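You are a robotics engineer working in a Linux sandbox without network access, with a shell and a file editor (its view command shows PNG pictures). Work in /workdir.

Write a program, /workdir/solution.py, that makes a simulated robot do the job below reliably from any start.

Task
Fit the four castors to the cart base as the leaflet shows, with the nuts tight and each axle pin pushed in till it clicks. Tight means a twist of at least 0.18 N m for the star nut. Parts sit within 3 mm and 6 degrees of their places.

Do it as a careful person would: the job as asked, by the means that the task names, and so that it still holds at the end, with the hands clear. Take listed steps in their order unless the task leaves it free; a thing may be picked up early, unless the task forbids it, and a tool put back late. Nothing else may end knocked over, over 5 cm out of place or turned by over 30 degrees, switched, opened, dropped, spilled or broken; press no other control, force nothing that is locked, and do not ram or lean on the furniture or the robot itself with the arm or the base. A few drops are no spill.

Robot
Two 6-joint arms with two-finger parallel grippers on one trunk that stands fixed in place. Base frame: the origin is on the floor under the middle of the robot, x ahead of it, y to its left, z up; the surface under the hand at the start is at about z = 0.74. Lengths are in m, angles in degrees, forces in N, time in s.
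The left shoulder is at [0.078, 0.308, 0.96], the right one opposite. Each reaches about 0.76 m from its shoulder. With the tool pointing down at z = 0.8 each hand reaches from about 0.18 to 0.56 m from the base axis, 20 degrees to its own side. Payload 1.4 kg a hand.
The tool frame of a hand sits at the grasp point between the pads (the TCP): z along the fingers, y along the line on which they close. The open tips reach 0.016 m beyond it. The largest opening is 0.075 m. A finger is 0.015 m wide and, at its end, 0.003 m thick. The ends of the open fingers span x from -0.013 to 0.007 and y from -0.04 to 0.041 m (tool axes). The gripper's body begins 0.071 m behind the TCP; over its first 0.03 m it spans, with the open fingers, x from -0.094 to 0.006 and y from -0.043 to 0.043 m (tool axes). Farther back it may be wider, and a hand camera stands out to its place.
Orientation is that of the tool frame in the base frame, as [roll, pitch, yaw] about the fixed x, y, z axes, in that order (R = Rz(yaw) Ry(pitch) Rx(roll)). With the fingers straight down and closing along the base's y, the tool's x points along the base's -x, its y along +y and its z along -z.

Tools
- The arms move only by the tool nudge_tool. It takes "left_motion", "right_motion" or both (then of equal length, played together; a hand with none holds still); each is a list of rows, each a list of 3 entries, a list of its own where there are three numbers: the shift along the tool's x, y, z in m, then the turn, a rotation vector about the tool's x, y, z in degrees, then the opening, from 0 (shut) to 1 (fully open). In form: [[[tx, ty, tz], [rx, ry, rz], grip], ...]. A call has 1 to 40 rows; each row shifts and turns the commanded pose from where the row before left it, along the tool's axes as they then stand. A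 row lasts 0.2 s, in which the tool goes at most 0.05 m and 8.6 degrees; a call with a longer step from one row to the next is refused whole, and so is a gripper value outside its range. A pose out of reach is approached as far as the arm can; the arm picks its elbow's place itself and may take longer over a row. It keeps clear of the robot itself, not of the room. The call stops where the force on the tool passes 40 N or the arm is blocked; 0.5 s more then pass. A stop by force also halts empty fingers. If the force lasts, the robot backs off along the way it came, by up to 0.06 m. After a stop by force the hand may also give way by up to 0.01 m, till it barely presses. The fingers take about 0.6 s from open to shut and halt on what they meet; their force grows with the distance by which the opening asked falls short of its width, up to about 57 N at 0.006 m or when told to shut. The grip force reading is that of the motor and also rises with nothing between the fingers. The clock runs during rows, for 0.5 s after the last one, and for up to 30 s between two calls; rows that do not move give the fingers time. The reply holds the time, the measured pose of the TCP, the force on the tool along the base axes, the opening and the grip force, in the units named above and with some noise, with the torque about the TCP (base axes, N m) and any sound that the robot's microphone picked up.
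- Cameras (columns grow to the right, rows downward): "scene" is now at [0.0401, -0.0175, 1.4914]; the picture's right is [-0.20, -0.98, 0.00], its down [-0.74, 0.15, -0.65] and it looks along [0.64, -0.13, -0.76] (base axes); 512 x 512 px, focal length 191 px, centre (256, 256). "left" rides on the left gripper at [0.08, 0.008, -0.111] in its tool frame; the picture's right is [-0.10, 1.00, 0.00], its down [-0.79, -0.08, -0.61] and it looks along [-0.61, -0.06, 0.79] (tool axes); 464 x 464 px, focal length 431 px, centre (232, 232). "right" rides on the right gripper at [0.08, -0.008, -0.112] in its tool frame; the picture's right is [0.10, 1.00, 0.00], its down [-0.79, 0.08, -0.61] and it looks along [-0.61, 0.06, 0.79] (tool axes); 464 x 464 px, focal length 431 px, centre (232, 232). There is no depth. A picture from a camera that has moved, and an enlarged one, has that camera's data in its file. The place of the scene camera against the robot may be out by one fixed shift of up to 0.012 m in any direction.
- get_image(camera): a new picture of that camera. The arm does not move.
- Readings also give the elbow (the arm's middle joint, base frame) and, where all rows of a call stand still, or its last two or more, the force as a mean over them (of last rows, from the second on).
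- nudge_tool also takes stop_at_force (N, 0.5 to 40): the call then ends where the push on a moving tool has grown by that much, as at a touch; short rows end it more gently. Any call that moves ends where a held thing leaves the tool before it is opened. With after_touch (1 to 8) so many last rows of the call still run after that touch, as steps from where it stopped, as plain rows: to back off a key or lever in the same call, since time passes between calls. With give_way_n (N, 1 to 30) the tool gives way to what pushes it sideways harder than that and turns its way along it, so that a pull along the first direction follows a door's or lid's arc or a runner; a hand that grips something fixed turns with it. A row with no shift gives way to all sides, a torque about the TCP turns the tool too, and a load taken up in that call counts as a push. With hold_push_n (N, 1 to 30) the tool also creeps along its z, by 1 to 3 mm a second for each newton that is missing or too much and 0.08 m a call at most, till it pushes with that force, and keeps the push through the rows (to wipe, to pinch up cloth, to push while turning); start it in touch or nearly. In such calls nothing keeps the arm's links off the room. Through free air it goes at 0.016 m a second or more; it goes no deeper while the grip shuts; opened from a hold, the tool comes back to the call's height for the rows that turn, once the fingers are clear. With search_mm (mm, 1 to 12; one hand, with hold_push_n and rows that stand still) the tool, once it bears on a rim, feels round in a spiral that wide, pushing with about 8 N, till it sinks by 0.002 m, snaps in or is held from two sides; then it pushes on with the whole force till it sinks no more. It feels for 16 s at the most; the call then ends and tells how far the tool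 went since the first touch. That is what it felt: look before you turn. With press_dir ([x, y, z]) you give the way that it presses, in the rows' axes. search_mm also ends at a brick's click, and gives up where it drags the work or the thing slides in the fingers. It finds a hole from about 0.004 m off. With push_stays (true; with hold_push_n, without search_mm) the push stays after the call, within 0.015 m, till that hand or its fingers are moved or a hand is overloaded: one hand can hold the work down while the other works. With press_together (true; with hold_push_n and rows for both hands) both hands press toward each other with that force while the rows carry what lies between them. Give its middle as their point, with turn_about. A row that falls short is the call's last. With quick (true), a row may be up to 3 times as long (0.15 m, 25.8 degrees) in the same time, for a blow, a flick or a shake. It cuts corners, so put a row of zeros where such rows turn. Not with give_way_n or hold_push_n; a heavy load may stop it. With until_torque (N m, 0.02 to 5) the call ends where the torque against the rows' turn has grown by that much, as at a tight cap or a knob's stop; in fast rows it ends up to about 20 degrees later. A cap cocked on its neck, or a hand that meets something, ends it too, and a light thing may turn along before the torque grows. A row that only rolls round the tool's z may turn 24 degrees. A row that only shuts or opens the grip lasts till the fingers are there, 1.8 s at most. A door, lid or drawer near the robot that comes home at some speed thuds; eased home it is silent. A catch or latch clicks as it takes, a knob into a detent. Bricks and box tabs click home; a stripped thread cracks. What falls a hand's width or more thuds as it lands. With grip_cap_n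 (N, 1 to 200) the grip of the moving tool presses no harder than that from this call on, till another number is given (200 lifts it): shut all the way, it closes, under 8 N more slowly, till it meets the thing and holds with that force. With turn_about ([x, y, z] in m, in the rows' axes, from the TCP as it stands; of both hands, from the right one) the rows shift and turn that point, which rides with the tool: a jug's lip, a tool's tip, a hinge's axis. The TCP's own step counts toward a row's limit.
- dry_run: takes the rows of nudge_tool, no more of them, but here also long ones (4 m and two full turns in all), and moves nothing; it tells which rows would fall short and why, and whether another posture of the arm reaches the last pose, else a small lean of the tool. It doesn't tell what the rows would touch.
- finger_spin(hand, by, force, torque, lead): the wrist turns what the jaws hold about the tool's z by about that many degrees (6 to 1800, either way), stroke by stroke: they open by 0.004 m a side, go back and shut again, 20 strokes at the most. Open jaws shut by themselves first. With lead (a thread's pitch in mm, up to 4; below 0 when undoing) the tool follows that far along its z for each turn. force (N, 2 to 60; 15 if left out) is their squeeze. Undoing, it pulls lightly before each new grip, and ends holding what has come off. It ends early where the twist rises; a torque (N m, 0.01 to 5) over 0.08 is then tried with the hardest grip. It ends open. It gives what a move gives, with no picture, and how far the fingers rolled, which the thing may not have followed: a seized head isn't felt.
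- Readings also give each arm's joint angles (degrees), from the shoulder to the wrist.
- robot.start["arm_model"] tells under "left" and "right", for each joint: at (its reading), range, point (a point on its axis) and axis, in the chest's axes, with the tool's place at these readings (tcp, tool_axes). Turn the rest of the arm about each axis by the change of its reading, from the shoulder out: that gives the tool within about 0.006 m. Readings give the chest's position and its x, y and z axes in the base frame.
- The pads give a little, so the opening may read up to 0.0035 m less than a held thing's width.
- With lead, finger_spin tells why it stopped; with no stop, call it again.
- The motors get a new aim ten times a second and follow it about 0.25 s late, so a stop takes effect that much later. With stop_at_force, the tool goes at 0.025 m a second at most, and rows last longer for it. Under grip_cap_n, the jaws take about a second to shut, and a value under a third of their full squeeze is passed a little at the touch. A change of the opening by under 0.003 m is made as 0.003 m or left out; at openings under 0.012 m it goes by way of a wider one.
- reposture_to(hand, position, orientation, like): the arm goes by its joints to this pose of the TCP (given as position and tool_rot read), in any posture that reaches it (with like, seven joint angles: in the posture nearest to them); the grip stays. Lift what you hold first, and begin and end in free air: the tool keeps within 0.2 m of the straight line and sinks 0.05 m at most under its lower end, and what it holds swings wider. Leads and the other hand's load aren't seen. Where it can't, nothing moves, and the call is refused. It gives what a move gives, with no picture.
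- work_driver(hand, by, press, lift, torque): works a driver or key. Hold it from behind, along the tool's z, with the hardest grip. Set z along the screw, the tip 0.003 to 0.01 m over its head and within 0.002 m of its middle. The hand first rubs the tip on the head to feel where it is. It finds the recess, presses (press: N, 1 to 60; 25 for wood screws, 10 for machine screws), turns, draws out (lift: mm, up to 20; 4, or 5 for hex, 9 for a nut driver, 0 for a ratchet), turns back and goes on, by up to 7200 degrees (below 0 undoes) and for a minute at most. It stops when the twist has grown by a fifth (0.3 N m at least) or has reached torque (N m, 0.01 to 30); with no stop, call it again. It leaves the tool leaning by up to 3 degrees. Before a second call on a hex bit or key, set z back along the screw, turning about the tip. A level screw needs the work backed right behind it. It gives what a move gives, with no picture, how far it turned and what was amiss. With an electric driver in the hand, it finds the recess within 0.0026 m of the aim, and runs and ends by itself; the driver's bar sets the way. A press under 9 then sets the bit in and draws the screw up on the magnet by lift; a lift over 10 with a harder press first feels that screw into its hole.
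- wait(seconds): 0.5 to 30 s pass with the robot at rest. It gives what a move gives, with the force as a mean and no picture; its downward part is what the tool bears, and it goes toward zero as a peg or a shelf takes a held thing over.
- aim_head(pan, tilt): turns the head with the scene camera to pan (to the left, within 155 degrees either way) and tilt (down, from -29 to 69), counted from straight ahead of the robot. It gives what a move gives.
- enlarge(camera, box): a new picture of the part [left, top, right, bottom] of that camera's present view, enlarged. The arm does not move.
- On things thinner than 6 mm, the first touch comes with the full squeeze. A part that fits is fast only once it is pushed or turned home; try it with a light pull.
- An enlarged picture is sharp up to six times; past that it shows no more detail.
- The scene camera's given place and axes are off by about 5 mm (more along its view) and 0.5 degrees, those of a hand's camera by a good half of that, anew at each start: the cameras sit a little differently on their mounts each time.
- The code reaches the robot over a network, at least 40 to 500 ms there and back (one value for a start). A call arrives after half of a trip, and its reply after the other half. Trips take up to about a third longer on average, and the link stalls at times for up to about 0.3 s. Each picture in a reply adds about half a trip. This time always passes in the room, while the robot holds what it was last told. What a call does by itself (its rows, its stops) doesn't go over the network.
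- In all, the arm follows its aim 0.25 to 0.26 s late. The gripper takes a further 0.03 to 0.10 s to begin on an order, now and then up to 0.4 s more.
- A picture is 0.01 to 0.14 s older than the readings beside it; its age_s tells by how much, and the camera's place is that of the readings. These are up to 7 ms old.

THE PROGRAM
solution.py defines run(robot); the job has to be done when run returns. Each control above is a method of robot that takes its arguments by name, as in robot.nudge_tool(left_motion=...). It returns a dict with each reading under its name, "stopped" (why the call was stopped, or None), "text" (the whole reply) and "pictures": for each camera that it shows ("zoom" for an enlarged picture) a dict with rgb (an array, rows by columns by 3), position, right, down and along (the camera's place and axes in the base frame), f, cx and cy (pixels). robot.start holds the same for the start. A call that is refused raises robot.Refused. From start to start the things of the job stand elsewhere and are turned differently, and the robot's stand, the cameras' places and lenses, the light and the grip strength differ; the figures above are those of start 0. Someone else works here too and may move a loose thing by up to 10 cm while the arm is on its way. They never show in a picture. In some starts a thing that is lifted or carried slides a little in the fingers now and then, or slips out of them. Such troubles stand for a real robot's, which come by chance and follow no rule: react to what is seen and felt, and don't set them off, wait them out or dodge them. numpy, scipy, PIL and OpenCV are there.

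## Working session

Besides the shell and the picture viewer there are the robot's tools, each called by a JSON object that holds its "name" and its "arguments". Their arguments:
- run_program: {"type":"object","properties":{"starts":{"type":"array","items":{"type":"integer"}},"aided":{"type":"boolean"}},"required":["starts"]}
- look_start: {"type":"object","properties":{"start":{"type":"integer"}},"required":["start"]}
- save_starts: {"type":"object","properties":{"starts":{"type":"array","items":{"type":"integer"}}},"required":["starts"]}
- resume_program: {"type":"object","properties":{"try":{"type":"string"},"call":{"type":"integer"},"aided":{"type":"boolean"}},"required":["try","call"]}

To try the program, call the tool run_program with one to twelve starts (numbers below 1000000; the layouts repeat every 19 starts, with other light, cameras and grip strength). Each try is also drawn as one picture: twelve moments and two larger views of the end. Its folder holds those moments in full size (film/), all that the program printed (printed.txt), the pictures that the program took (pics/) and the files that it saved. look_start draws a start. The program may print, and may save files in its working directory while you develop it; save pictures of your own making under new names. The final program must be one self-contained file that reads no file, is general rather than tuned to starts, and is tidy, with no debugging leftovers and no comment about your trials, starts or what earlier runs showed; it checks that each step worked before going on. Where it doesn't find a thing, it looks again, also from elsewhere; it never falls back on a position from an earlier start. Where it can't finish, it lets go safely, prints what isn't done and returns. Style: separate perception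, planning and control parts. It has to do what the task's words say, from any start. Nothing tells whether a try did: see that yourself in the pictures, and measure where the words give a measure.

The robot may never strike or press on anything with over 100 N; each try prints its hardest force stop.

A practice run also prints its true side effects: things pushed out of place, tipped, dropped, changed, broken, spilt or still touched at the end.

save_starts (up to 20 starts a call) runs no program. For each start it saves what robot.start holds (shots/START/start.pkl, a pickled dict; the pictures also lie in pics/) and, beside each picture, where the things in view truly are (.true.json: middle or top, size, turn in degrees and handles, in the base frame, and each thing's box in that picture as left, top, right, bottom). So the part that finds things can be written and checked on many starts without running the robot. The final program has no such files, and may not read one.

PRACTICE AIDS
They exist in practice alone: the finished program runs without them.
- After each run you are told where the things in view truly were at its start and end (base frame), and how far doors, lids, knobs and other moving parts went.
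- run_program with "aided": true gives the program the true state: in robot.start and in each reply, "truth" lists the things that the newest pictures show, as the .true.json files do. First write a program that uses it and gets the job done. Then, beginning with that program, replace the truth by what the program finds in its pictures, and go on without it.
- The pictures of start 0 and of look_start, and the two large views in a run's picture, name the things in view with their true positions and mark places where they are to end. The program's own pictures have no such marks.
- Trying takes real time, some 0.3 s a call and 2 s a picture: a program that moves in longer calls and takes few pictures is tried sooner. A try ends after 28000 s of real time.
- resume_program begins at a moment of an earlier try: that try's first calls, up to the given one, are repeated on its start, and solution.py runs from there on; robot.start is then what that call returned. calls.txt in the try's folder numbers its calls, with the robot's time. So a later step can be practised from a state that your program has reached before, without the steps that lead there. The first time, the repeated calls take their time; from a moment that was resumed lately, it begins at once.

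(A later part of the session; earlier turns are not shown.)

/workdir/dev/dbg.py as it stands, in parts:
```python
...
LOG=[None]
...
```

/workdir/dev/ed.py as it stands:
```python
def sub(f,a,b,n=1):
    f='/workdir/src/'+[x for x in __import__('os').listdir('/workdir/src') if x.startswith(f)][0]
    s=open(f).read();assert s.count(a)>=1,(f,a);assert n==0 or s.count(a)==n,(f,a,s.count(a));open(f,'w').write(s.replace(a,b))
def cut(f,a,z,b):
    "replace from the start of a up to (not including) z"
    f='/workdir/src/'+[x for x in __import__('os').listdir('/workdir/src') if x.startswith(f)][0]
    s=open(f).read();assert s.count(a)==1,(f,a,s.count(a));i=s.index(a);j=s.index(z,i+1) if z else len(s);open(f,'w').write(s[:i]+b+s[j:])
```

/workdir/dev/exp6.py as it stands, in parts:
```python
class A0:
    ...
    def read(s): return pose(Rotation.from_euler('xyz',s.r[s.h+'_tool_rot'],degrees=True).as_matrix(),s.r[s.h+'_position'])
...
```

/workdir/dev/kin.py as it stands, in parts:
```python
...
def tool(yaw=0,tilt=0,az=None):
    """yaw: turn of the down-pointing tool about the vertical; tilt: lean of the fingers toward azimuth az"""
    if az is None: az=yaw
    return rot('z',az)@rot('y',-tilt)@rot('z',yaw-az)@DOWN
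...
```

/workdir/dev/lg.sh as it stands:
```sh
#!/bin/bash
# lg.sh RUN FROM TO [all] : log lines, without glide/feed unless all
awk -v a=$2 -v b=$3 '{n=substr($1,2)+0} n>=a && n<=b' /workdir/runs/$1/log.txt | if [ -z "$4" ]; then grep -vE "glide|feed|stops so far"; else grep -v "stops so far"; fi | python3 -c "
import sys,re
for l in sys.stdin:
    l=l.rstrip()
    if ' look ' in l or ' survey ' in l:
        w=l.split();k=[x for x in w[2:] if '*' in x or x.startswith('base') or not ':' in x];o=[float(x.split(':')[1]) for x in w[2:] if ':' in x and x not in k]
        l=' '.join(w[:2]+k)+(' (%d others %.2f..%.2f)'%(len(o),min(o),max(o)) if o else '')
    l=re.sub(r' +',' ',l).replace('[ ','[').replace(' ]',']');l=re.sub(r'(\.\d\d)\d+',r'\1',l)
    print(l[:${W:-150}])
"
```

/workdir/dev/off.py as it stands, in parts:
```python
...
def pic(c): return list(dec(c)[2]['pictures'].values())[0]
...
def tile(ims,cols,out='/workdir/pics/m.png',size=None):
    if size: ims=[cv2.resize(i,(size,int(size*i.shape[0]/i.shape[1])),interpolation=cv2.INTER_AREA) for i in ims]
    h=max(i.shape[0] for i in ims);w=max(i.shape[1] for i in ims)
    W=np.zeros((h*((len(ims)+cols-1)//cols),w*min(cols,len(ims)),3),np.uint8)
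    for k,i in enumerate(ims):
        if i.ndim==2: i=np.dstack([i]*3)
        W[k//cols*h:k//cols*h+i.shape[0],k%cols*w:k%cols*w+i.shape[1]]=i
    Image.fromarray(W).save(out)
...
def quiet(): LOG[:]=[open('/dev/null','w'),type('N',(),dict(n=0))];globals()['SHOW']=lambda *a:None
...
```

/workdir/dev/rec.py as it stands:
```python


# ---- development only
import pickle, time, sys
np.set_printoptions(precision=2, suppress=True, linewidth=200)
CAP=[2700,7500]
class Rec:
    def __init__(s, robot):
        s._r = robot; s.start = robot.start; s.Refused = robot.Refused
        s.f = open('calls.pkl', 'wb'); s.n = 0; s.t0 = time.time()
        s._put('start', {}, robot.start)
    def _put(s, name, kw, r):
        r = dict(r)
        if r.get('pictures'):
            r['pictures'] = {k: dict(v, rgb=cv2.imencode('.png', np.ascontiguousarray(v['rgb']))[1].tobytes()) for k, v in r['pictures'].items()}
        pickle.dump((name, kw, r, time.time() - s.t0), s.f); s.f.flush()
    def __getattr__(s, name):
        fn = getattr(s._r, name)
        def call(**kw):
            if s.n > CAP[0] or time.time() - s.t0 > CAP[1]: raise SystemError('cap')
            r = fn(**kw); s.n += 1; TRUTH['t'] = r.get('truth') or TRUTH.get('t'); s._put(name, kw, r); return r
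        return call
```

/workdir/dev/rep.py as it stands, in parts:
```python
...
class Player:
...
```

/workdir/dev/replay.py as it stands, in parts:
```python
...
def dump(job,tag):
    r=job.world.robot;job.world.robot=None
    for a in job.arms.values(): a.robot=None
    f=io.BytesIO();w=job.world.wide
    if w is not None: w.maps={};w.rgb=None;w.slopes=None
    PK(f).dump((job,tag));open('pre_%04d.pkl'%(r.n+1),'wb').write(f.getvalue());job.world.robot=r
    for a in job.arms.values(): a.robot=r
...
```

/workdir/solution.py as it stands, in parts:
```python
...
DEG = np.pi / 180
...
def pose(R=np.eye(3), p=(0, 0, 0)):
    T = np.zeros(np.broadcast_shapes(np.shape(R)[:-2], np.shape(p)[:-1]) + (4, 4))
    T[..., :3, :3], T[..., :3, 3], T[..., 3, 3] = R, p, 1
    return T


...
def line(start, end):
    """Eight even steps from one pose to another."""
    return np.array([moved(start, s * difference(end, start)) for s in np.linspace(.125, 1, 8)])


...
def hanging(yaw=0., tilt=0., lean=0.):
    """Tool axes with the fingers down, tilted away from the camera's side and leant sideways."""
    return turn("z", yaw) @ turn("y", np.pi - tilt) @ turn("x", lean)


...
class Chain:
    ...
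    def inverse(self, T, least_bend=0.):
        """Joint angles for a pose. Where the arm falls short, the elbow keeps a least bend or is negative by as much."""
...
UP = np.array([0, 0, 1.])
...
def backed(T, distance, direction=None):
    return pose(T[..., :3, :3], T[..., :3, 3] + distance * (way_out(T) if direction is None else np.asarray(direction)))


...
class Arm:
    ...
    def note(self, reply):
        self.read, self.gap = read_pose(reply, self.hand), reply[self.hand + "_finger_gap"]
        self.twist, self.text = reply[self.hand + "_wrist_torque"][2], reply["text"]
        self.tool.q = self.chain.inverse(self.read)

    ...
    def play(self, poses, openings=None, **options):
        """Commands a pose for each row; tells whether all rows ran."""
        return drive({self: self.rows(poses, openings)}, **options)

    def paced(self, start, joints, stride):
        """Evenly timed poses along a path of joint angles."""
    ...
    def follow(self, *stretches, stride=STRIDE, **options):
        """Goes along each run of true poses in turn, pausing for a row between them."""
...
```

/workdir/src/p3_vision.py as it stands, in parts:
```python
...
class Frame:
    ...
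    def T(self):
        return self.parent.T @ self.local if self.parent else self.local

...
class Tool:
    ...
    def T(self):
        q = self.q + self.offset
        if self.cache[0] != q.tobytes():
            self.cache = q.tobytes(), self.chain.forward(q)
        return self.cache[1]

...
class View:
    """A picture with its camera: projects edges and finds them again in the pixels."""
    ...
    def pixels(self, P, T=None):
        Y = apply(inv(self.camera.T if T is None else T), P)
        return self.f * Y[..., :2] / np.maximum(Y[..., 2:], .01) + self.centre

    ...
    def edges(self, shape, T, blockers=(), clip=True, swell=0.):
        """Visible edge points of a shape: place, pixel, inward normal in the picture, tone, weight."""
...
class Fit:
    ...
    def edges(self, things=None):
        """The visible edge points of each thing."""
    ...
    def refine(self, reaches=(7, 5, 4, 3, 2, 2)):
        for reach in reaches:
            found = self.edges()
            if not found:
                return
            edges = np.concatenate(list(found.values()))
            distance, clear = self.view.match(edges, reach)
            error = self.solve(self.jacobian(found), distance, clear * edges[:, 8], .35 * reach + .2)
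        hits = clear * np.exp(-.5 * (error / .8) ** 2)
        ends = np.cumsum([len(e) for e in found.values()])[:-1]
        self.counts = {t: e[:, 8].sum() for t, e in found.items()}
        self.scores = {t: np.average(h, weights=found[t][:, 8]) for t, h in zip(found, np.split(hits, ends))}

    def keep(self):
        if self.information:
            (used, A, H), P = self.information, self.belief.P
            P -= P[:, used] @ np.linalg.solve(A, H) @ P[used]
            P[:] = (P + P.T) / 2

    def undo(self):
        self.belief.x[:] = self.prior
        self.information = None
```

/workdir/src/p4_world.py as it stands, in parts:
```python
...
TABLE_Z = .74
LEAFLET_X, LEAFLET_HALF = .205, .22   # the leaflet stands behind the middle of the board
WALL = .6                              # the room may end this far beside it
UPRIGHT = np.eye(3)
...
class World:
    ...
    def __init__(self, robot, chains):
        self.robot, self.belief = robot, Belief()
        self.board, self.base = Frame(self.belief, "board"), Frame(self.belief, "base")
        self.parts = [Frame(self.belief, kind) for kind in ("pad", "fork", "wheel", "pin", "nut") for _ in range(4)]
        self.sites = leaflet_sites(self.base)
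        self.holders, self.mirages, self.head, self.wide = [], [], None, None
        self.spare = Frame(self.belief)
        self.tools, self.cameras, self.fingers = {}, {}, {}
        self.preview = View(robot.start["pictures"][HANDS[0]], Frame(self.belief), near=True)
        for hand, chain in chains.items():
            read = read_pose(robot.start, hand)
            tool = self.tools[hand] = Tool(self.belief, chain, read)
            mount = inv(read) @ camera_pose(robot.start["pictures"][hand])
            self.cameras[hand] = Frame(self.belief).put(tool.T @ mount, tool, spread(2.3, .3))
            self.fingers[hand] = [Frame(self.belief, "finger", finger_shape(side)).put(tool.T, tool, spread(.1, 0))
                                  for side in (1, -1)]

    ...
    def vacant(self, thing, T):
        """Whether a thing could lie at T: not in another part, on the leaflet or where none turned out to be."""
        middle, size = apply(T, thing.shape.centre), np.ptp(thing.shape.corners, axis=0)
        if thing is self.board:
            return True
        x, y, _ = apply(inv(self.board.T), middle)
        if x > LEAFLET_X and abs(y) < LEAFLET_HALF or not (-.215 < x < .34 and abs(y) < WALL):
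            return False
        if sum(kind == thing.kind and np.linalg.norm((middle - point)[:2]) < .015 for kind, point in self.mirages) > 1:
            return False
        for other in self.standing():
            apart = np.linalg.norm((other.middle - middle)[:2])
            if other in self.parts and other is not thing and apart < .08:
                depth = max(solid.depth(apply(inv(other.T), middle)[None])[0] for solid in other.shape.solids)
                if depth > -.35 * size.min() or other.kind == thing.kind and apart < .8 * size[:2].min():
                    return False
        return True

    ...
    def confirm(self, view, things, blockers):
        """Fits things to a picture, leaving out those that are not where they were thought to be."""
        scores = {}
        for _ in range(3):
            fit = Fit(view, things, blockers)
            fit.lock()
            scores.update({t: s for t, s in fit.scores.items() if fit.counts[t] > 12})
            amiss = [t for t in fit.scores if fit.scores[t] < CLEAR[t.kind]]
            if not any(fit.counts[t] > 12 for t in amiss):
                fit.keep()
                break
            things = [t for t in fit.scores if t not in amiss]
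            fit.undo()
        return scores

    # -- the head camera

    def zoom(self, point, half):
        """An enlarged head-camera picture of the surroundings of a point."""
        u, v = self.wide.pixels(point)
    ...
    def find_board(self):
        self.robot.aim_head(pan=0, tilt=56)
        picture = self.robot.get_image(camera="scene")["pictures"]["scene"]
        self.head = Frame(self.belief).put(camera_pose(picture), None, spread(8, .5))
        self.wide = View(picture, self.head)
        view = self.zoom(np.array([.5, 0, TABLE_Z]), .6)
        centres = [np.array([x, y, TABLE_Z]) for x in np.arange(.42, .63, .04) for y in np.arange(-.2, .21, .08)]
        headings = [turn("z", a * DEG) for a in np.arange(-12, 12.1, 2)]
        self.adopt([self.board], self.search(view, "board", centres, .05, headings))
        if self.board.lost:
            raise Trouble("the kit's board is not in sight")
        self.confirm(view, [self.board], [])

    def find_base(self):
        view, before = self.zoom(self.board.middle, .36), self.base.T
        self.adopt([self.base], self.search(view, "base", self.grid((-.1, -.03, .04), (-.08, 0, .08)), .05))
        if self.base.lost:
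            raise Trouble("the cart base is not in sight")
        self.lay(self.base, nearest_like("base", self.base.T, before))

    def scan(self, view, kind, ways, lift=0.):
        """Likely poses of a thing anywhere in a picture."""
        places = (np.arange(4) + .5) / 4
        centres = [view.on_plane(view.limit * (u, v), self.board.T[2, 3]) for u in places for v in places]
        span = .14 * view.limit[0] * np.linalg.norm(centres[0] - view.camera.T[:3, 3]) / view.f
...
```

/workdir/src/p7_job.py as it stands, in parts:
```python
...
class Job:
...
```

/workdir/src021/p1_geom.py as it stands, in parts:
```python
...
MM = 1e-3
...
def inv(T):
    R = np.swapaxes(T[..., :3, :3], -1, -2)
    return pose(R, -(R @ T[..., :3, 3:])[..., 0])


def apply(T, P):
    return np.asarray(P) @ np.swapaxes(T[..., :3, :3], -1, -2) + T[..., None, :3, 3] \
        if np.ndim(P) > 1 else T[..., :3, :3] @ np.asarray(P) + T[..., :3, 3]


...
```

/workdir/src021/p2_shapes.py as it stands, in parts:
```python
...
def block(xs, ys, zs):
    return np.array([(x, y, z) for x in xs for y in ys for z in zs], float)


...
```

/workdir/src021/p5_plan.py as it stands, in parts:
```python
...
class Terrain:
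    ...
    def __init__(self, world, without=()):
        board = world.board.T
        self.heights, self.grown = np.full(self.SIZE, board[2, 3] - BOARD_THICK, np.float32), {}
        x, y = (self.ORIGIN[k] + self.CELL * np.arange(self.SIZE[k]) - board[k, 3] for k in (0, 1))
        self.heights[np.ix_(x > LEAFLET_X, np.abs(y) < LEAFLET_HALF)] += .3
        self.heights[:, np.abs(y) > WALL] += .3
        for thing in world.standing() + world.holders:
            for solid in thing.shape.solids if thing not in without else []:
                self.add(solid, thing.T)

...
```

```bash
cd /workdir; cat > dev/audit.py <<'E'
import re,glob,sys,numpy as np
from collections import defaultdict
run=sys.argv[1]
for f in sorted(glob.glob('runs/%s_*/log.txt'%run)):
    step=None;D=defaultdict(list);S=[]
    for l in open(f):
        w=l.split()
        if len(w)<2: continue
        if w[1]=='=====': step=w[2]
        if w[1]=='look' and step and any(x.startswith('base*') for x in w):
            k=dict(fork='pad',nut='fork',pin='wheel').get(step)
            v=[float(x.split(':')[1]) for x in w[2:] if k and x.startswith(k+':')]
            if v: D[k]+=[(min(v),w[0])]
        if w[1]=='survey' and step:
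            k=step
            S.append(k+w[0]+' '.join(x.split(':')[1][1:] for x in w[2:] if x.startswith(k+':')))
    print(f[5:17],{k:(len(v),sorted(v)[:3]) for k,v in D.items()});print('     ',' | '.join(S)[:420])
E
python3 dev/audit.py 021 | sed "s/'//g"
```

```text
021_start100 {pad: (4, [(0.55, [383]), (0.69, [345]), (0.78, [476])]), fork: (8, [(0.45, [536]), (0.58, [661]), (0.59, [788])]), wheel: (34, [(0.12, [1577]), (0.18, [1599]), (0.18, [1716])])}
      pad[301].82 .80 .80 .80 | fork[502].71 .73 .77 .67 | nut[1009].61 .68 .57 .65 | wheel[1193].55 .68 .66 .49 | pin[2238].67 .62 .72 .80
021_start101 {pad: (4, [(0.61, [381]), (0.78, [499]), (0.79, [330])]), fork: (9, [(0.11, [1004]), (0.14, [719]), (0.17, [743])]), wheel: (8, [(0.01, [1691]), (0.08, [1666]), (0.13, [1810])])}
      pad[304].86 .82 .78 .83 | fork[527].28 .74 .63 .65 | nut[1140].65 .67 .69 .66 | wheel[1238].78 .73 .77 .78 | wheel[1345].77 .76 .74 .76 | wheel[1394].78 .77 .77 .74 | wheel[1519].63 .75 .75 .74 | pin[1818].62 .79 .82 .82
021_start102 {pad: (5, [(0.43, [470]), (0.56, [636]), (0.62, [511])]), fork: (8, [(0.09, [1068]), (0.26, [1088]), (0.46, [786])]), wheel: (13, [(0.09, [2108]), (0.11, [1903]), (0.2, [1775])])}
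      pad[386].84 .77 .79 .83 | fork[693].77 .77 .62 .57 | fork[767].77 .82 .75 .82 | nut[1032].66 .69 .70 .69 | nut[1039].66 .70 .71 .70 | nut[1046].67 .69 .70 .69 | nut[1053].67 .69 .70 .69 | nut[1292].68 .68 .70 .61 | wheel[1620].59 .63 .68 .60 | pin[2178].70 .68 .80 .83
021_start103 {pad: (4, [(0.65, [427]), (0.68, [387]), (0.72, [477])]), fork: (8, [(0.08, [918]), (0.15, [631]), (0.15, [968])]), wheel: (1, [(0.08, [1519])])}
      pad[298].84 .83 .81 .83 | fork[503].30 .77 .72 .82 | nut[1052].63 .70 .66 .73 | wheel[1148].67 .76 .77 .74 | wheel[1201].67 .65 .77 .72 | wheel[1274].67 .56 .77 .79 | wheel[1281].67 .56 .76 .79 | wheel[1288].68 .56 .76 .79 | wheel[1295].67 .57 .76 .79 | wheel[1302].67 .57 .76 .80 | wheel[1309].67 .57 .77 .79 | wheel[1316].67 .56 .77 .80 | wheel[1323].68 .57 .76 .78 | wheel[1330].68 .57 .76 .78 | wheel[1337].69 .57 .7
021_start104 {}
      
021_start105 {pad: (4, [(0.31, [386]), (0.58, [436]), (0.75, [532])]), fork: (11, [(0.12, [790]), (0.13, [754]), (0.14, [727])])}
      pad[299].56 .66 .18 .14 | fork[481].60 .70 .65 .65 | fork[559].38 .72 .64 .69 | nut[724].69 .67 .68 | nut[733].71 .67 .71 | nut[742].71 .67 .68 | nut[751].73 .68 .69 | nut[760].72 .68 .68 | nut[769].73 .68 .69 | nut[778].73 .69 .69 | nut[787].73 .69 .69
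021_start106 {pad: (4, [(0.59, [340]), (0.65, [301]), (0.76, [378])]), fork: (8, [(0.48, [546]), (0.5, [504]), (0.52, [807])])}
      pad[257].81 .79 .83 .81 | fork[476].71 .70 .70 .76 | nut[489].73 .76 .72 .63 | nut[1028].66 .63 .69 .65 | wheel[1263].65 .77 .77 .74
021_start107 {pad: (4, [(0.63, [357]), (0.65, [413]), (0.68, [318])]), fork: (10, [(0.51, [628]), (0.55, [758]), (0.6, [608])])}
      pad[274].86 .81 .76 .78 | fork[526].76 .70 .74 .65 | nut[1077].67 .64 .71 .70 | wheel[1272].69 .75 .70 .74
021_start108 {pad: (4, [(0.5, [425]), (0.69, [387]), (0.84, [602])]), fork: (6, [(0.45, [666]), (0.48, [875]), (0.5, [895])])}
      pad[344].80 .80 .79 .79 | fork[628].72 .73 .73 .79 | nut[990].71 .65 .72 .72 | nut[1008].55 .71 .66 .71 | nut[1015].51 .71 .64 .71 | nut[1022].70 .66 .71 .73 | nut[1029].71 .66 .72 .74
021_start109 {pad: (7, [(0.62, [403]), (0.64, [626]), (0.72, [361])]), fork: (7, [(0.53, [669]), (0.53, [742]), (0.55, [1021])]), wheel: (13, [(0.05, [1731]), (0.11, [1783]), (0.16, [1777])])}
      pad[265].83 .79 .83 .82 | fork[610].67 .86 .71 .77 | fork[654].86 .70 .77 .87 | nut[1113].72 .65 .69 .65 | nut[1120].71 .66 .70 .66 | nut[1127].72 .66 .70 .66 | nut[1134].71 .66 .70 .66 | nut[1141].72 .66 .71 .65 | nut[1148].71 .66 .70 .49 | nut[1152].72 .65 .70 .47 | nut[1156].72 .67 .69 .44 | nut[1160].72 .65 .70 .45 | nut[1164].72 .67 .69 .44 | wheel[1388].57 .69 .75 .70 | pin[1799].73 .72 .83 .81
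```

```bash
cd /workdir; W=330 dev/lg.sh 021_start105 225 400 | cut -c1-260 | head -60; grep -a "^\[299\] survey" runs/021_start105/log.txt; cat dev/rep.py dev/off.py
```

```text
[226] look pad*:0.69 base:0.70 (1 others 0.71..0.71)
[230] look pad*:0.69 (1 others 0.67..0.67)
[230] gate pad aim 0.0 [1.43 -1.73 25.97] 0.4 true-belief [-5.2 -1.5 2.3]
[250] look pad*:0.66 base:0.50 (1 others 0.70..0.70)
[250] entered pad left 22.5 [3.15 3.53 22.53] 1.0 true-belief [-5.2 -1.5 1.7]
[268] look pad*:0.65 base:0.66
[268] entered pad left 22.6 [5.07 6.37 22.59] 1.9 true-belief [-4.4 -3.5 1.7]
[271] look base*:0.77 (2 others 0.56..0.79)
[276] look pad*:0.68 base:0.71 (1 others 0.76..0.76)
[280] look pad*:0.68 (1 others 0.84..0.84)
[280] gate pad aim 0.0 [1.24 0.6 25.52] 0.4 true-belief [-3.8 -3.7 1.7]
[291] look pad*:0.74 base:0.61
[291] entered pad left 0.7 [0.14 1.01 0.72] 0.1 true-belief [-3.7 -2.8 1.5]
[294] look base:0.68 (2 others 0.76..0.77)
[294] placed pad 0.76 [-0.2 0.93 -0.3] 0.5
[299] survey base:0.39 lost [] (21 others 0.14..0.78)
[299] ===== fork (1, -1) [0.5 -0.07]
[299] pick fork [0.4 0.31 0.77] (1, -1) start 0.0 total 6.6 left grip 2 0 28
[301] look base:0.07 fork*:0.60 (2 others 0.46..0.56)
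[301] hover change [0.3 0.97 -0.09 0.03 -0.01 -0.29]
[306] look fork*:0.60 (2 others 0.63..0.67)
[310] gripped fork gap 27.6 short 0.1
[312] look fork*:0.59 (2 others 0.57..0.66)
[312] held fork 0.59 gap 27.6 vs grip [-1.09 0.15 -1.61 -0.31 -0.17 -0.21]
[312] drop fork 6.6 28 [0.39 0.04]
[314] look fork*:0.51 base:0.60 (4 others 0.69..0.88)
[326] look base:0.61 fork*:0.55 (3 others 0.68..0.77)
[326] pick fork [0.39 0.04 0.8] (1, -1) start 0.2 total 0.6 right grip 3 10 0
[330] look base:0.74 fork*:0.53 (5 others 0.60..0.70)
[330] hover change [-0.42 -0.84 -0.09 0.02 -0.04 0.53]
[335] adopt fork 1 0 [0.61 0.5 0.36 0.18 0.15 0.15 0.12]
[335] look base:0.70 fork*:0.66 (3 others 0.61..0.74)
[338] gripped fork gap 47.3 short 31.8
[340] TROUBLE the fingers did not get hold of the fork
[340] pick fork [0.33 0.07 0.76] (1, -1) start 1.7 total 3.1 right grip 9 30 0
[342] adopt fork 1 0 [0.49 0.47 0.13 0.12 0.21 0.19 0.13]
[342] look base:0.71 fork*:0.72 (7 others 0.29..0.75)
[342] hover change [25.76 -53.34 -0.19 -6.99 -10.31 -94.82]
[342] pick fork [0.48 0.31 0.77] (1, -1) start 0.0 total 6.7 left grip 2 0 7
[345] look base:0.17 fork*:0.53 (2 others 0.33..0.53)
[345] hover change [-0.85 1.14 0.02 -0.02 0.03 -0.01]
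[350] look fork*:0.59 (1 others 0.67..0.67)
[354] gripped fork gap 27.3 short 2.6
[356] look fork*:0.57 (2 others 0.34..0.66)
[356] held fork 0.57 gap 27.3 vs grip [0.54 -0.05 1.14 0.37 0.53 -0.08]
[356] drop fork 6.7 7 [0.43 0.04]
[358] slid fork 0.27 -> 0.51 [0.48 0.11 5.39 -0.24 1.35 -0.04]
[358] look fork*:0.51 base:0.83 (4 others 0.12..0.82)
[369] adopt fork 1 0 [0.41 0.41 0.28 0.14 0.14 0.12 0.11]
[369] look base:0.77 fork*:0.56 (4 others 0.17..0.78)
[369] pick fork [0.43 0.03 0.8] (1, -1) start 0.2 total 0.7 right grip 3 10 0
[373] adopt fork 1 0 [0.51 0.5 0.36 0.22 0.2 0.16 0.05]
[373] look base:0.72 fork*:0.51 (7 others 0.17..0.79)
[373] hover change [0.02 -0.13 0.27 0.13 -0.02 0.55]
[378] adopt fork 1 0 [0.51 0.47 0.17 0.2 0.13 0.11 0.11]
[378] look base:0.74 fork*:0.51 (5 others 0.04..0.83)
[382] gripped fork gap 27.3 short 1.1
[384] look fork*:0.49 base:0.74 (4 others 0.05..0.78)
[384] held fork 0.49 gap 27.3 vs grip [-0.66 -0.01 -0.87 0.2 -0.59 0.01]
[384] drop fork 0.3 0 [0.5 -0.07]
[299] survey board:0.67 fork:0.69 fork:0.72 fork:0.70 fork:0.66 base:0.39 pad:0.56 pad:0.66 pad:0.18 pad:0.14 wheel:0.78 wheel:0.76 wheel:0.78 wheel:0.76 pin:0.73 pin:0.73 pin:0.78 pin:0.70 nut:0.78 nut:0.65 nut:0.68 nut:0.73 lost []
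"""import after off.py: Player(run,n) feeds recorded replies from call n+1 on"""
class Done(BaseException): pass
class Player:
    Refused=Exception
    def __init__(s,run,n,last=10**9):
        if run not in _CALLS: _CALLS.clear();_CALLS[run]=calls(run,False)
        s.C=_CALLS[run];s.n=n;s.last=last;s.start=dec(s.C[0])[2]
    def next(s,name):
        s.n+=1
        if s.n>=len(s.C) or s.n>s.last or s.C[s.n][0]!=name: raise Done()
        r=dict(s.C[s.n][2]);TRUTH['t']=r.get('truth') or TRUTH.get('t')
        if r.get('pictures'): r['pictures']={a:dict(b) for a,b in r['pictures'].items()};dec((0,0,r))
        return r
    def __getattr__(s,name): return lambda **k: s.next(name)
def ckpts(run): return sorted(int(f[-8:-4]) for f in glob.glob('/workdir/runs/%s/state_*'%run))
def marks(run,what): return [int(l.split(']')[0][1:]) for l in open('/workdir/runs/%s/log.txt'%run) if what in l]
def resume(run,n,last=10**9):
    job=state(run,n);R=Player(run,n,last);job.world.robot=R
    for a in job.arms.values(): a.robot=R
    return job,R
def terr(t):
    c=[np.array(x['centre'])-t.middle for x in TRUTH['t'] if x['name']==TNAMES[t.kind]]
    return min(c,key=np.linalg.norm)/MM if c else np.full(3,np.nan)
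"""offline helpers: import * after building the source parts"""
import sys,pickle,json,glob,time
from PIL import Image
import os
for f in sorted(glob.glob('/workdir/%s/p*.py'%os.environ.get('SRC','src'))): exec(compile(open(f).read(),f,'exec'))
np.set_printoptions(precision=2,suppress=True,linewidth=200)
def calls(d,pics=True):
    out=[];f=open((d if d.startswith('/') else '/workdir/runs/'+d)+'/calls.pkl','rb')
    while True:
        try: c=pickle.load(f)
        except Exception: return out
        if pics: dec(c)
        out.append(c)
def dec(c):
    for v in (c[2].get('pictures') or {}).values():
        if isinstance(v['rgb'],bytes): v['rgb']=cv2.imdecode(np.frombuffer(v['rgb'],np.uint8),1)
    return c
def pic(c): return list(dec(c)[2]['pictures'].values())[0]
def readT(r,h): return pose(Rotation.from_euler('xyz',r[h+'_tool_rot'],degrees=True).as_matrix(),r[h+'_position'])
def tile(ims,cols,out='/workdir/pics/m.png',size=None):
    if size: ims=[cv2.resize(i,(size,int(size*i.shape[0]/i.shape[1])),interpolation=cv2.INTER_AREA) for i in ims]
    h=max(i.shape[0] for i in ims);w=max(i.shape[1] for i in ims)
    W=np.zeros((h*((len(ims)+cols-1)//cols),w*min(cols,len(ims)),3),np.uint8)
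    for k,i in enumerate(ims):
        if i.ndim==2: i=np.dstack([i]*3)
        W[k//cols*h:k//cols*h+i.shape[0],k%cols*w:k%cols*w+i.shape[1]]=i
    Image.fromarray(W).save(out)
def crop(im,box,sc,gain=1,grid=10):
    l,t,r,b=box
    im=cv2.resize(im[t:b,l:r],None,fx=sc,fy=sc,interpolation=cv2.INTER_CUBIC)
    im=np.clip(im*float(gain),0,255).astype(np.uint8)
    for x in range((l//grid+1)*grid,r,grid):
        cv2.line(im,(int((x-l)*sc),0),(int((x-l)*sc),6),(255,255,0),1)
        if x%(2*grid)==0: cv2.putText(im,str(x),(int((x-l)*sc)-10,18),0,.35,(255,255,0))
    for y in range((t//grid+1)*grid,b,grid):
        cv2.line(im,(0,int((y-t)*sc)),(6,int((y-t)*sc)),(255,255,0),1)
        if y%(2*grid)==0: cv2.putText(im,str(y),(8,int((y-t)*sc)+4),0,.35,(255,255,0))
    return im
def draw(view,found,sc=1,gain=1.):
    im=cv2.resize(np.clip(view.rgb*gain,0,255).astype(np.uint8),None,fx=sc,fy=sc,interpolation=cv2.INTER_CUBIC)
    for e in (found.values() if isinstance(found,dict) else found):
        for u,v,w in np.c_[e[:,3:5]*sc,e[:,8]]:
            if 0<=u<im.shape[1] and 0<=v<im.shape[0]: im[max(0,int(v)-1):int(v)+1,int(u)]=(255,0,255) if w==1 else (0,255,255)
    return im
exec(open("/workdir/dev/dbg.py").read())
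NAMES={'cart base':'base','bumper pad':'pad','castor fork':'fork','castor wheel':'wheel','axle pin':'pin','star nut':'nut'}
def versus(W,truth,kinds=None):
    out=[]
    for t in truth:
        k=NAMES.get(t['name'])
        c=[p for p in W.known() if p.kind==k]
        if not c or kinds and k not in kinds: continue
        p=min(c,key=lambda p:np.linalg.norm(p.middle-t['centre']));out.append((k,(p.middle-t['centre'])*1e3,np.arccos(np.clip(p.T[2,2],-1,1))/DEG,t['tilt']))
    return out
class Fake:
    def __init__(s,C): s.C=C;s.start=dec(C[0])[2];s.queue=[]
    def get_image(s,camera): return dec(s.queue.pop(0))[2]
    def enlarge(s,camera,box):
        if box[2]-box[0]>150:
            p=dict(pic(s.C[4]));l,t,r,b=box;k=512/(r-l)
            p.update(rgb=cv2.resize(p['rgb'][t:b,l:r],(512,512),interpolation=cv2.INTER_CUBIC),f=p['f']*k,cx=(p['cx']-l)*k,cy=(p['cy']-t)*k)
            return {'pictures':{'zoom':p}}
        s.n=getattr(s,'n',-1)+1;return dec(s.C[5+s.n%4])[2]
def state(run,n):
    src=open('/workdir/dev/main.py').read().split('def run(')[0];exec(src,globals())
    return upgrade(restore('/workdir/runs/%s/state_%04d.pkl'%(run,n),None))
def topview(W,box,sc=2,out=None):
    t=Terrain(W);(i,j),(k,m)=t.cells(np.array([box[:2],box[2:]]));h=np.clip((t.heights[i:k,j:m]-.735)/.05,0,1)[::-1,::-1]
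    return cv2.resize(cv2.applyColorMap((h*255).astype(np.uint8),cv2.COLORMAP_VIRIDIS)[...,::-1],None,fx=sc,fy=sc,interpolation=cv2.INTER_NEAREST)
_CALLS={}
def pre(run,n):
    """job, arm, sought just before call n (a look), with the robot set to give that picture"""
    if 'UP_' not in globals(): exec(open('/workdir/dev/main.py').read().split('def run(')[0],globals())
    job,tag=UP_(open('/workdir/runs/%s/re/pre_%04d.pkl'%(run,n),'rb')).load()
    if run not in _CALLS: _CALLS.clear();_CALLS[run]=calls(run,False)
    C=_CALLS[run];it=iter(C[n:])
    def give(**k):
        c=next(it);r=dict(c[2]);r['pictures']={a:dict(b) for a,b in r['pictures'].items()};return dec((0,0,r))[2]
    job.world.robot=type('R',(),dict(get_image=staticmethod(give),enlarge=staticmethod(give)))
    return (upgrade(job),*(tag or (None,None)))
def quiet(): LOG[:]=[open('/dev/null','w'),type('N',(),dict(n=0))];globals()['SHOW']=lambda *a:None
def looks(run): return sorted(int(f[-8:-4]) for f in glob.glob('/workdir/runs/%s/re/pre_*'%run))
def upgrade(job):
    W=job.world
    if hasattr(W,'preview'): return job
    fr=[W.board,W.base,W.head]+W.parts+W.holders+list(W.cameras.values())+[f for v in W.fingers.values() for f in v]
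    for f in fr:
        if f is None: continue
        f.swell=W.belief.claim(1);f.cache=(None,None);f.sighted=False;W.belief.reset(f.swell,Frame.SWELL.get(f.kind,0))
    W.preview=View(dict(f=431.,cx=232.,cy=232.,rgb=np.zeros((464,464,3),np.uint8)),Frame(W.belief),near=True)
    job.planner.failures=Counter();W.mirages=getattr(W,'mirages',[])
    for a in job.arms.values():
        if a.grip is not None: a.grip.gaps=(a.grip.width-4.5e-3,1);a.grip.key=0
    return job
def surv(d):
    if 'UP_' not in globals(): exec(open('/workdir/dev/main.py').read().split('def run(')[0],globals())
    return upgrade(UP_(open('/workdir/surv/%s.pkl'%d,'rb')).load())
```

```bash
cd /workdir; ls dev | tr '\n' ' '; cat > dev/leaf.py <<'E'
exec(open('/workdir/dev/off.py').read());exec(open('/workdir/dev/rep.py').read());quiet()
ims=[]
for s in range(100,110):
    run='021_start%d'%s;R=Player(run,0,12);job=Job(R);W=job.world
    while R.C[R.n+1][0]!='aim_head': R.n+=1
    W.find_board()
    k=[i for i in range(12) if R.C[i][0]=='enlarge'][0];view=View(pic(R.C[k]),W.head)
    ys,zs=np.arange(.45,-.45,-.002),np.arange(.3,-.02,-.002)
    P=apply(W.board.T,np.stack(np.broadcast_arrays(.24,ys,zs[:,None]),-1).reshape(-1,3))
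    uv=view.pixels(P).reshape(len(zs),len(ys),2).astype(np.float32)
    im=cv2.remap(view.rgb,uv[...,0],uv[...,1],cv2.INTER_LINEAR);ims.append(im.clip(0,255).astype(np.uint8))
    pickle.dump(im,open('/tmp/leaf%d.pkl'%s,'wb'))
tile(ims,2)
E
python3 dev/leaf.py
```

```text
arm0.py audit.py dbg.py dimf.py dims.py ed.py errmodel.py exp1.py exp2.py exp3.py exp4.py exp5.py exp6.py exp7.py expb.sh expc.py fit3.py fitgeo.py fv.sh joints.py kin.py lg.sh locktest.py main.py moves.py off.py ov.py plantest.py rec.py rep.py replay.py tools.py vis0.py 
```

View /workdir/pics/m.png

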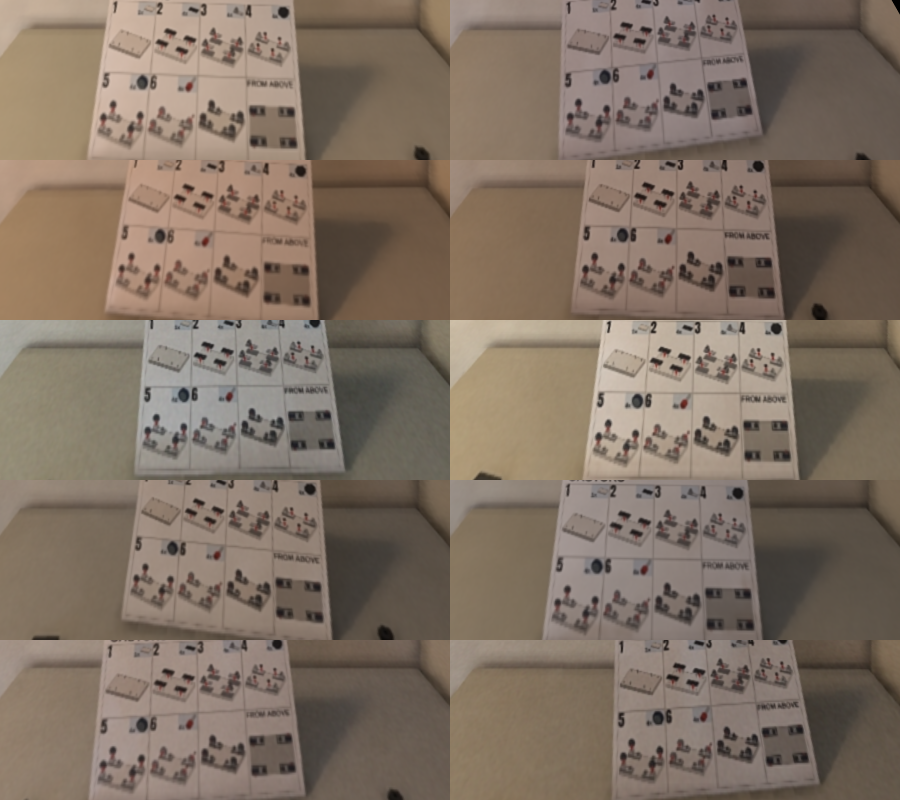

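```bash
cd /workdir; cat > /tmp/e1.py <<'E'
exec(open('/workdir/dev/ed.py').read())
sub('p4','''LEAFLET_X, LEAFLET_HALF = .205, .22   # the leaflet stands behind the middle of the board
WALL = .6                              # the room may end this far beside it''',
'''LEAFLET_X, LEAFLET_HALF = .205, .225   # the leaflet stands this far behind the middle of the board
WALL = .6                              # the room may end this far beside that middle''')
sub('p4','''self.holders, self.mirages, self.head, self.wide = [], [], None, None''','''self.holders, self.mirages, self.head, self.wide, self.leaflet = [], [], None, None, 0.''')
sub('p4','''        x, y, _ = apply(inv(self.board.T), middle)
        if x > LEAFLET_X and abs(y) < LEAFLET_HALF or not (-.215 < x < .34 and abs(y) < WALL):
            return False
''','''        (x, y, _), eye = apply(inv(self.board.T), [middle, self.head.T[:3, 3]])
        sight_lines = np.interp((LEAFLET_X, x), (eye[0], max(x, LEAFLET_X)), (eye[1], y))
        if x > LEAFLET_X and (np.abs(sight_lines - self.leaflet) < LEAFLET_HALF).any() or not (-.215 < x < .3 and abs(y) < WALL):
            return False
''')
sub('p4','''        self.confirm(view, [self.board], [])

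''','''        self.confirm(view, [self.board], [])
        self.find_leaflet(view)

    def find_leaflet(self, view):
        """Finds the middle of the leaflet along the board's far edge by its print."""
        step = 2 * MM
        ys, zs = np.arange(-.4, .4, step), np.arange(.04, .16, step)
        uv = view.pixels(apply(self.board.T, block([LEAFLET_X + .035], ys, zs))).astype(np.float32).reshape(len(ys), -1, 2)
        grey = np.log(cv2.remap(view.rgb, uv[..., 0], uv[..., 1], cv2.INTER_LINEAR).mean(2) + 12)
        printed = (np.abs(grey[:, 2:] - grey[:, :-2]).max(1) / .12).clip(0, 1) ** 2
        self.leaflet = ys[np.convolve(printed, np.hanning(2 * LEAFLET_HALF / step) ** .25, "same").argmax()]

''')
sub('p5','np.abs(y) < LEAFLET_HALF','np.abs(y - world.leaflet) < LEAFLET_HALF')
# confirm keeps only what some thing bears out
sub('p4','''            if not any(fit.counts[t] > 12 for t in amiss):
                fit.keep()
                break
            things = [t for t in fit.scores if t not in amiss]
            fit.undo()
''','''            things = [t for t in fit.scores if t not in amiss]
            if any(fit.counts[t] > 12 for t in things) and not any(fit.counts[t] > 12 for t in amiss):
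                fit.keep()
                break
            fit.undo()
            if not amiss:
                break
''')
sub('p3','''        for reach in reaches:
            found = self.edges()''','''        self.scores, self.counts = {}, {}
        for reach in reaches:
            found = self.edges()''')
E
python3 /tmp/e1.py; cat >> dev/leaf.py <<'E'
E
sed -i 's/^    k=\[i for i/    print(s,W.leaflet,(225-W.leaflet*500))\n    k=[i for i/' dev/leaf.py; python3 dev/leaf.py; grep -n "def try_fit" -A22 src/p4_world.py
```

```text
100 0.05400000000000038 197.9999999999998
101 0.01800000000000035 215.99999999999983
102 0.026000000000000356 211.99999999999983
103 -0.009999999999999676 229.99999999999983
104 -0.0359999999999997 242.99999999999986
105 -0.0339999999999997 241.99999999999986
106 -0.005999999999999672 227.99999999999983
107 0.04200000000000037 203.99999999999983
108 0.05000000000000038 199.9999999999998
109 -0.08599999999999974 267.9999999999999
159:    def try_fit(self, view, thing, blockers, span=0):
160-        """The score and the refined pose of one thing, leaving the belief as it is."""
161-        fit = Fit(view, [thing], blockers)
162-        found = fit.edges() if span else None
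163-        if found:
164-            self.belief.x[:] = fit.jumps(found, span)[0]
165-        fit.refine((6, 4, 3, 2))
166-        score, T = fit.scores.get(thing, 0) * min(1, fit.counts.get(thing, 0) / 20), thing.T
167-        fit.undo()
168-        return score, T
169-
170-    def weigh(self, view, thing, T, blockers, propped=False):
171-        """The score and the refined pose of a guess at where a lost thing lies."""
172-        score, T = self.try_fit(view, self.lay(thing, T, propped=propped), blockers, 0 if thing in self.parts else 12)
173-        thing.lost = True
174-        if thing.kind == "nut":
175-            black = view.darkness(thing.shape.solids[0], T, [b for b in blockers if b in self.parts])
176-            score *= min(1, .7 + black if view.near else .3 + 1.2 * black)
177-        corners = apply(T, thing.shape.corners)
178-        sunk = thing in self.parts and corners[:, 2].min() < self.support(corners).min() - MM
179-        return score - .08 * propped - .08 * sunk, T
180-
181-    def adopt(self, things, guesses, blockers=(), leeway=.1, tries=4):
```

```bash
cd /workdir; cat dev/expb.sh; cat build.sh; cat > dev/exp8.py <<'E'
def run(robot):
    robot=Rec(robot);LOG[:]=[None,robot]
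    job=Job(robot);arm=job.arms['right']
    def show(tag): print(tag,'aim-read',(arm.chain.inverse(arm.aim)-arm.tool.q)/DEG,'p',arm.read[:3,3]/MM,[l for l in arm.text.split('\n') if not l.startswith(('left_','right_','chest','head pan','left joints','right joints','stops so far'))])
    def resync(T,like=True):
        r=robot.wait(seconds=.5)
        try:
            r=robot.reposture_to(hand='right',position=T[:3,3].tolist(),orientation=Rotation.from_matrix(T[:3,:3]).as_euler('xyz',degrees=True).tolist(),**(dict(like=list(r['right_joint angles'])) if like else {}))
            arm.note(r);arm.aim=T;show('resync')
        except robot.Refused as e: print('refused',e)
    def wiggle():
        A=arm.aim
        for s in (1,-1):
            q=arm.chain.inverse(A)
            arm.play(arm.paced(q,q-s*np.array([3,2,2,4,4,4])*DEG,.02));arm.play(arm.paced(arm.chain.inverse(arm.aim),q,.02)+[A]*2);show('  wiggle')
    show('start')
    G=pose(hanging(-.3,.2),(.33,-.3,.9));arm.follow(line(arm.tool.T,G));show('moved');wiggle()
    resync(arm.aim);wiggle()
    G2=pose(hanging(-.8,.2),(.26,-.48,.83));arm.follow(line(arm.tool.T,G2));show('moved');wiggle();H=arm.aim
    ok=arm.follow(line(arm.tool.T,backed(G2,-.2,UP)),stride=.01,stop_at_force=14);show('pressed %s'%ok)
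    arm.follow(line(arm.tool.T,G2));show('up');wiggle()
    resync(arm.aim);wiggle()
    resync(backed(arm.aim,.02,UP),False);wiggle()
E
cat src/p*.py dev/rec.py dev/dbg.py dev/exp8.py > solution.py
```

```text
#!/bin/bash
# expb.sh FILE STATE
cd /workdir; cat src/p*.py dev/rec.py dev/dbg.py > solution.py; echo "KINDS=STEPS;SITES=None;STATE='/workdir/runs/$2.pkl'" >> solution.py; sed '/^def run/,$d' dev/main.py >> solution.py; cat dev/expc.py $1 >> solution.py; python3 -m py_compile solution.py
#!/bin/bash
# build.sh KINDS SITES STATE
cd /workdir; cat src/p*.py dev/rec.py dev/dbg.py > solution.py
echo "KINDS=${1:-STEPS}; SITES=${2:-None}; STATE=${3:-None}; FAR=${4:-None}" >> solution.py; cat dev/main.py >> solution.py; python3 -m py_compile solution.py
```

{"name": "run_program", "arguments": {"starts": [100]}}

```text
start 100: the program ran to its end; ended at 46 s after 34 calls; force stops 0; side effects: none; picture: runs/022_start100/film.png
truly, at the start (base frame, m): cart base middle [0.545, -0.03, 0.773], turned -90.0 degrees; bumper pad middle [0.368, 0.331, 0.753], turned -9.0 degrees; castor fork middle [0.392, 0.21, 0.771], turned -90.0 degrees; castor wheel middle [0.392, -0.251, 0.776], turned -90.0 degrees; bumper pad middle [0.474, 0.348, 0.753], turned -90.0 degrees; castor fork middle [0.474, 0.21, 0.771], turned -90.0 degrees; castor wheel middle [0.474, -0.251, 0.776], turned -90.0 degrees; bumper pad middle [0.556, 0.348, 0.753], turned -90.0 degrees; castor fork middle [0.556, 0.21, 0.771], turned -90.0 degrees; castor wheel middle [0.556, -0.251, 0.776], turned -90.0 degrees; castor fork middle [0.638, 0.21, 0.771], turned -90.0 degrees; castor wheel middle [0.638, -0.251, 0.776], turned -90.0 degrees; star nut middle [0.429,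 -0.451, 0.757], turned -33.0 degrees; axle pin middle [0.397, -0.335, 0.763], turned -90.0 degrees; star nut middle [0.431, -0.51, 0.748], turned -137.0 degrees; star nut middle [0.519, -0.375, 0.757], turned 13.0 degrees
truly, at the end (base frame, m): cart base middle [0.545, -0.03, 0.773], turned -90.0 degrees; bumper pad middle [0.368, 0.331, 0.753], turned -9.0 degrees; castor fork middle [0.392, 0.21, 0.771], turned -90.0 degrees; castor wheel middle [0.392, -0.251, 0.776], turned -90.0 degrees; bumper pad middle [0.474, 0.348, 0.753], turned -90.0 degrees; castor fork middle [0.474, 0.21, 0.771], turned -90.0 degrees; castor wheel middle [0.474, -0.251, 0.776], turned -90.0 degrees; bumper pad middle [0.556, 0.348, 0.753], turned -90.0 degrees; castor fork middle [0.556, 0.21, 0.771], turned -90.0 degrees; castor wheel middle [0.556, -0.251, 0.776], turned -90.0 degrees; castor fork middle [0.638, 0.21, 0.771], turned -90.0 degrees; castor wheel middle [0.638, -0.251, 0.776], turned -90.0 degrees; star nut middle [0.429, -0.451, 0.757], turned -33.0 degrees; star nut middle [0.431, -0.51, 0.748], turned -137.0 degrees; star nut middle [0.519, -0.375, 0.757], turned 13.0 degrees; star nut middle [0.74, -0.415, 0.748], turned 113.0 degrees
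start aim-read [0. 0. 0. 0. 0. 0.] p [ 245.9 -487.9  971.1] ['time: 0.0']
moved aim-read [ 0.22  0.38  0.2  -0.32  0.39  0.22] p [ 330.1 -300.1  902.5] ['time: 2.1']
  wiggle aim-read [0.09 0.47 0.28 0.38 0.15 0.34] p [ 333.6 -300.3  903.3] ['time: 4.6']
  wiggle aim-read [-0.01 -0.63 -0.46 -0.25 -0.13 -0.1 ] p [ 325.6 -300.2  895.3] ['time: 7.0']
resync aim-read [-0.03 -0.58 -0.49 -0.18 -0.16 -0.11] p [ 325.8 -300.2  895.4] ['time: 9.0']
  wiggle aim-read [0.54 0.5  0.41 0.29 0.42 0.68] p [ 333.9 -301.9  904. ] ['time: 11.5']
  wiggle aim-read [-0.34 -0.24 -0.61 -0.4  -0.45 -0.51] p [ 324.7 -299.3  896.4] ['time: 13.9']
moved aim-read [-0.09  0.42 -0.6  -0.3  -0.3  -0.15] p [ 256.5 -477.3  829.6] ['time: 15.8']
  wiggle aim-read [0.18 0.09 0.61 0.15 0.21 0.32] p [ 263.4 -483.7  832.7] ['time: 18.7']
  wiggle aim-read [-0.35 -0.44 -0.31 -0.44 -0.36 -0.23] p [ 256.8 -476.1  827. ] ['time: 21.2']
HEARD None ["right hand out of reach, approached as far as the arm can: row 8 (row 8: the arm would meet the robot's body; short by 0.006 m and 0.0 degrees)"]
pressed False aim-read [0. 0. 0. 0. 0. 0.] p [ 259.9 -479.6  766.9] ['time: 24.7', "right hand out of reach, approached as far as the arm can: row 8 (row 8: the arm would meet the robot's body; short by 0.006 m and 0.0 degrees)"]
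up aim-read [-0.02 -1.55 -1.2   1.91  0.14 -0.09] p [ 257.5 -477.   819.1] ['time: 25.7']
  wiggle aim-read [ 0.29 -0.29 -0.88  1.74  0.39  0.13] p [ 260.3 -480.7  825.7] ['time: 28.7']
  wiggle aim-read [-0.1  -1.47 -1.2   1.09 -0.13 -0.18] p [ 254.9 -475.1  819.5] ['time: 31.1']
resync aim-read [-0.17 -0.61 -0.06 -0.09 -0.19 -0.24] p [ 258.6 -478.2  827.1] ['time: 33.1']
  wiggle aim-read [0.21 0.56 0.39 0.12 0.39 0.26] p [ 263.2 -483.   833.9] ['time: 35.9']
  wiggle aim-read [-0.4  -0.46 -0.54 -0.2  -0.34 -0.66] p [ 256.8 -475.3  826.1] ['time: 38.4']
resync aim-read [-0.24 -0.57 -0.38  0.36 -0.36 -0.5 ] p [ 258.8 -478.3  846.1] ['time: 40.4']
  wiggle aim-read [0.18 0.35 0.12 0.58 0.28 0.22] p [ 262.8 -482.8  852.1] ['time: 43.1']
  wiggle aim-read [-0.38 -0.55 -0.3  -0.56 -0.51 -0.55] p [ 256.5 -475.9  846.5] ['time: 45.5']
```

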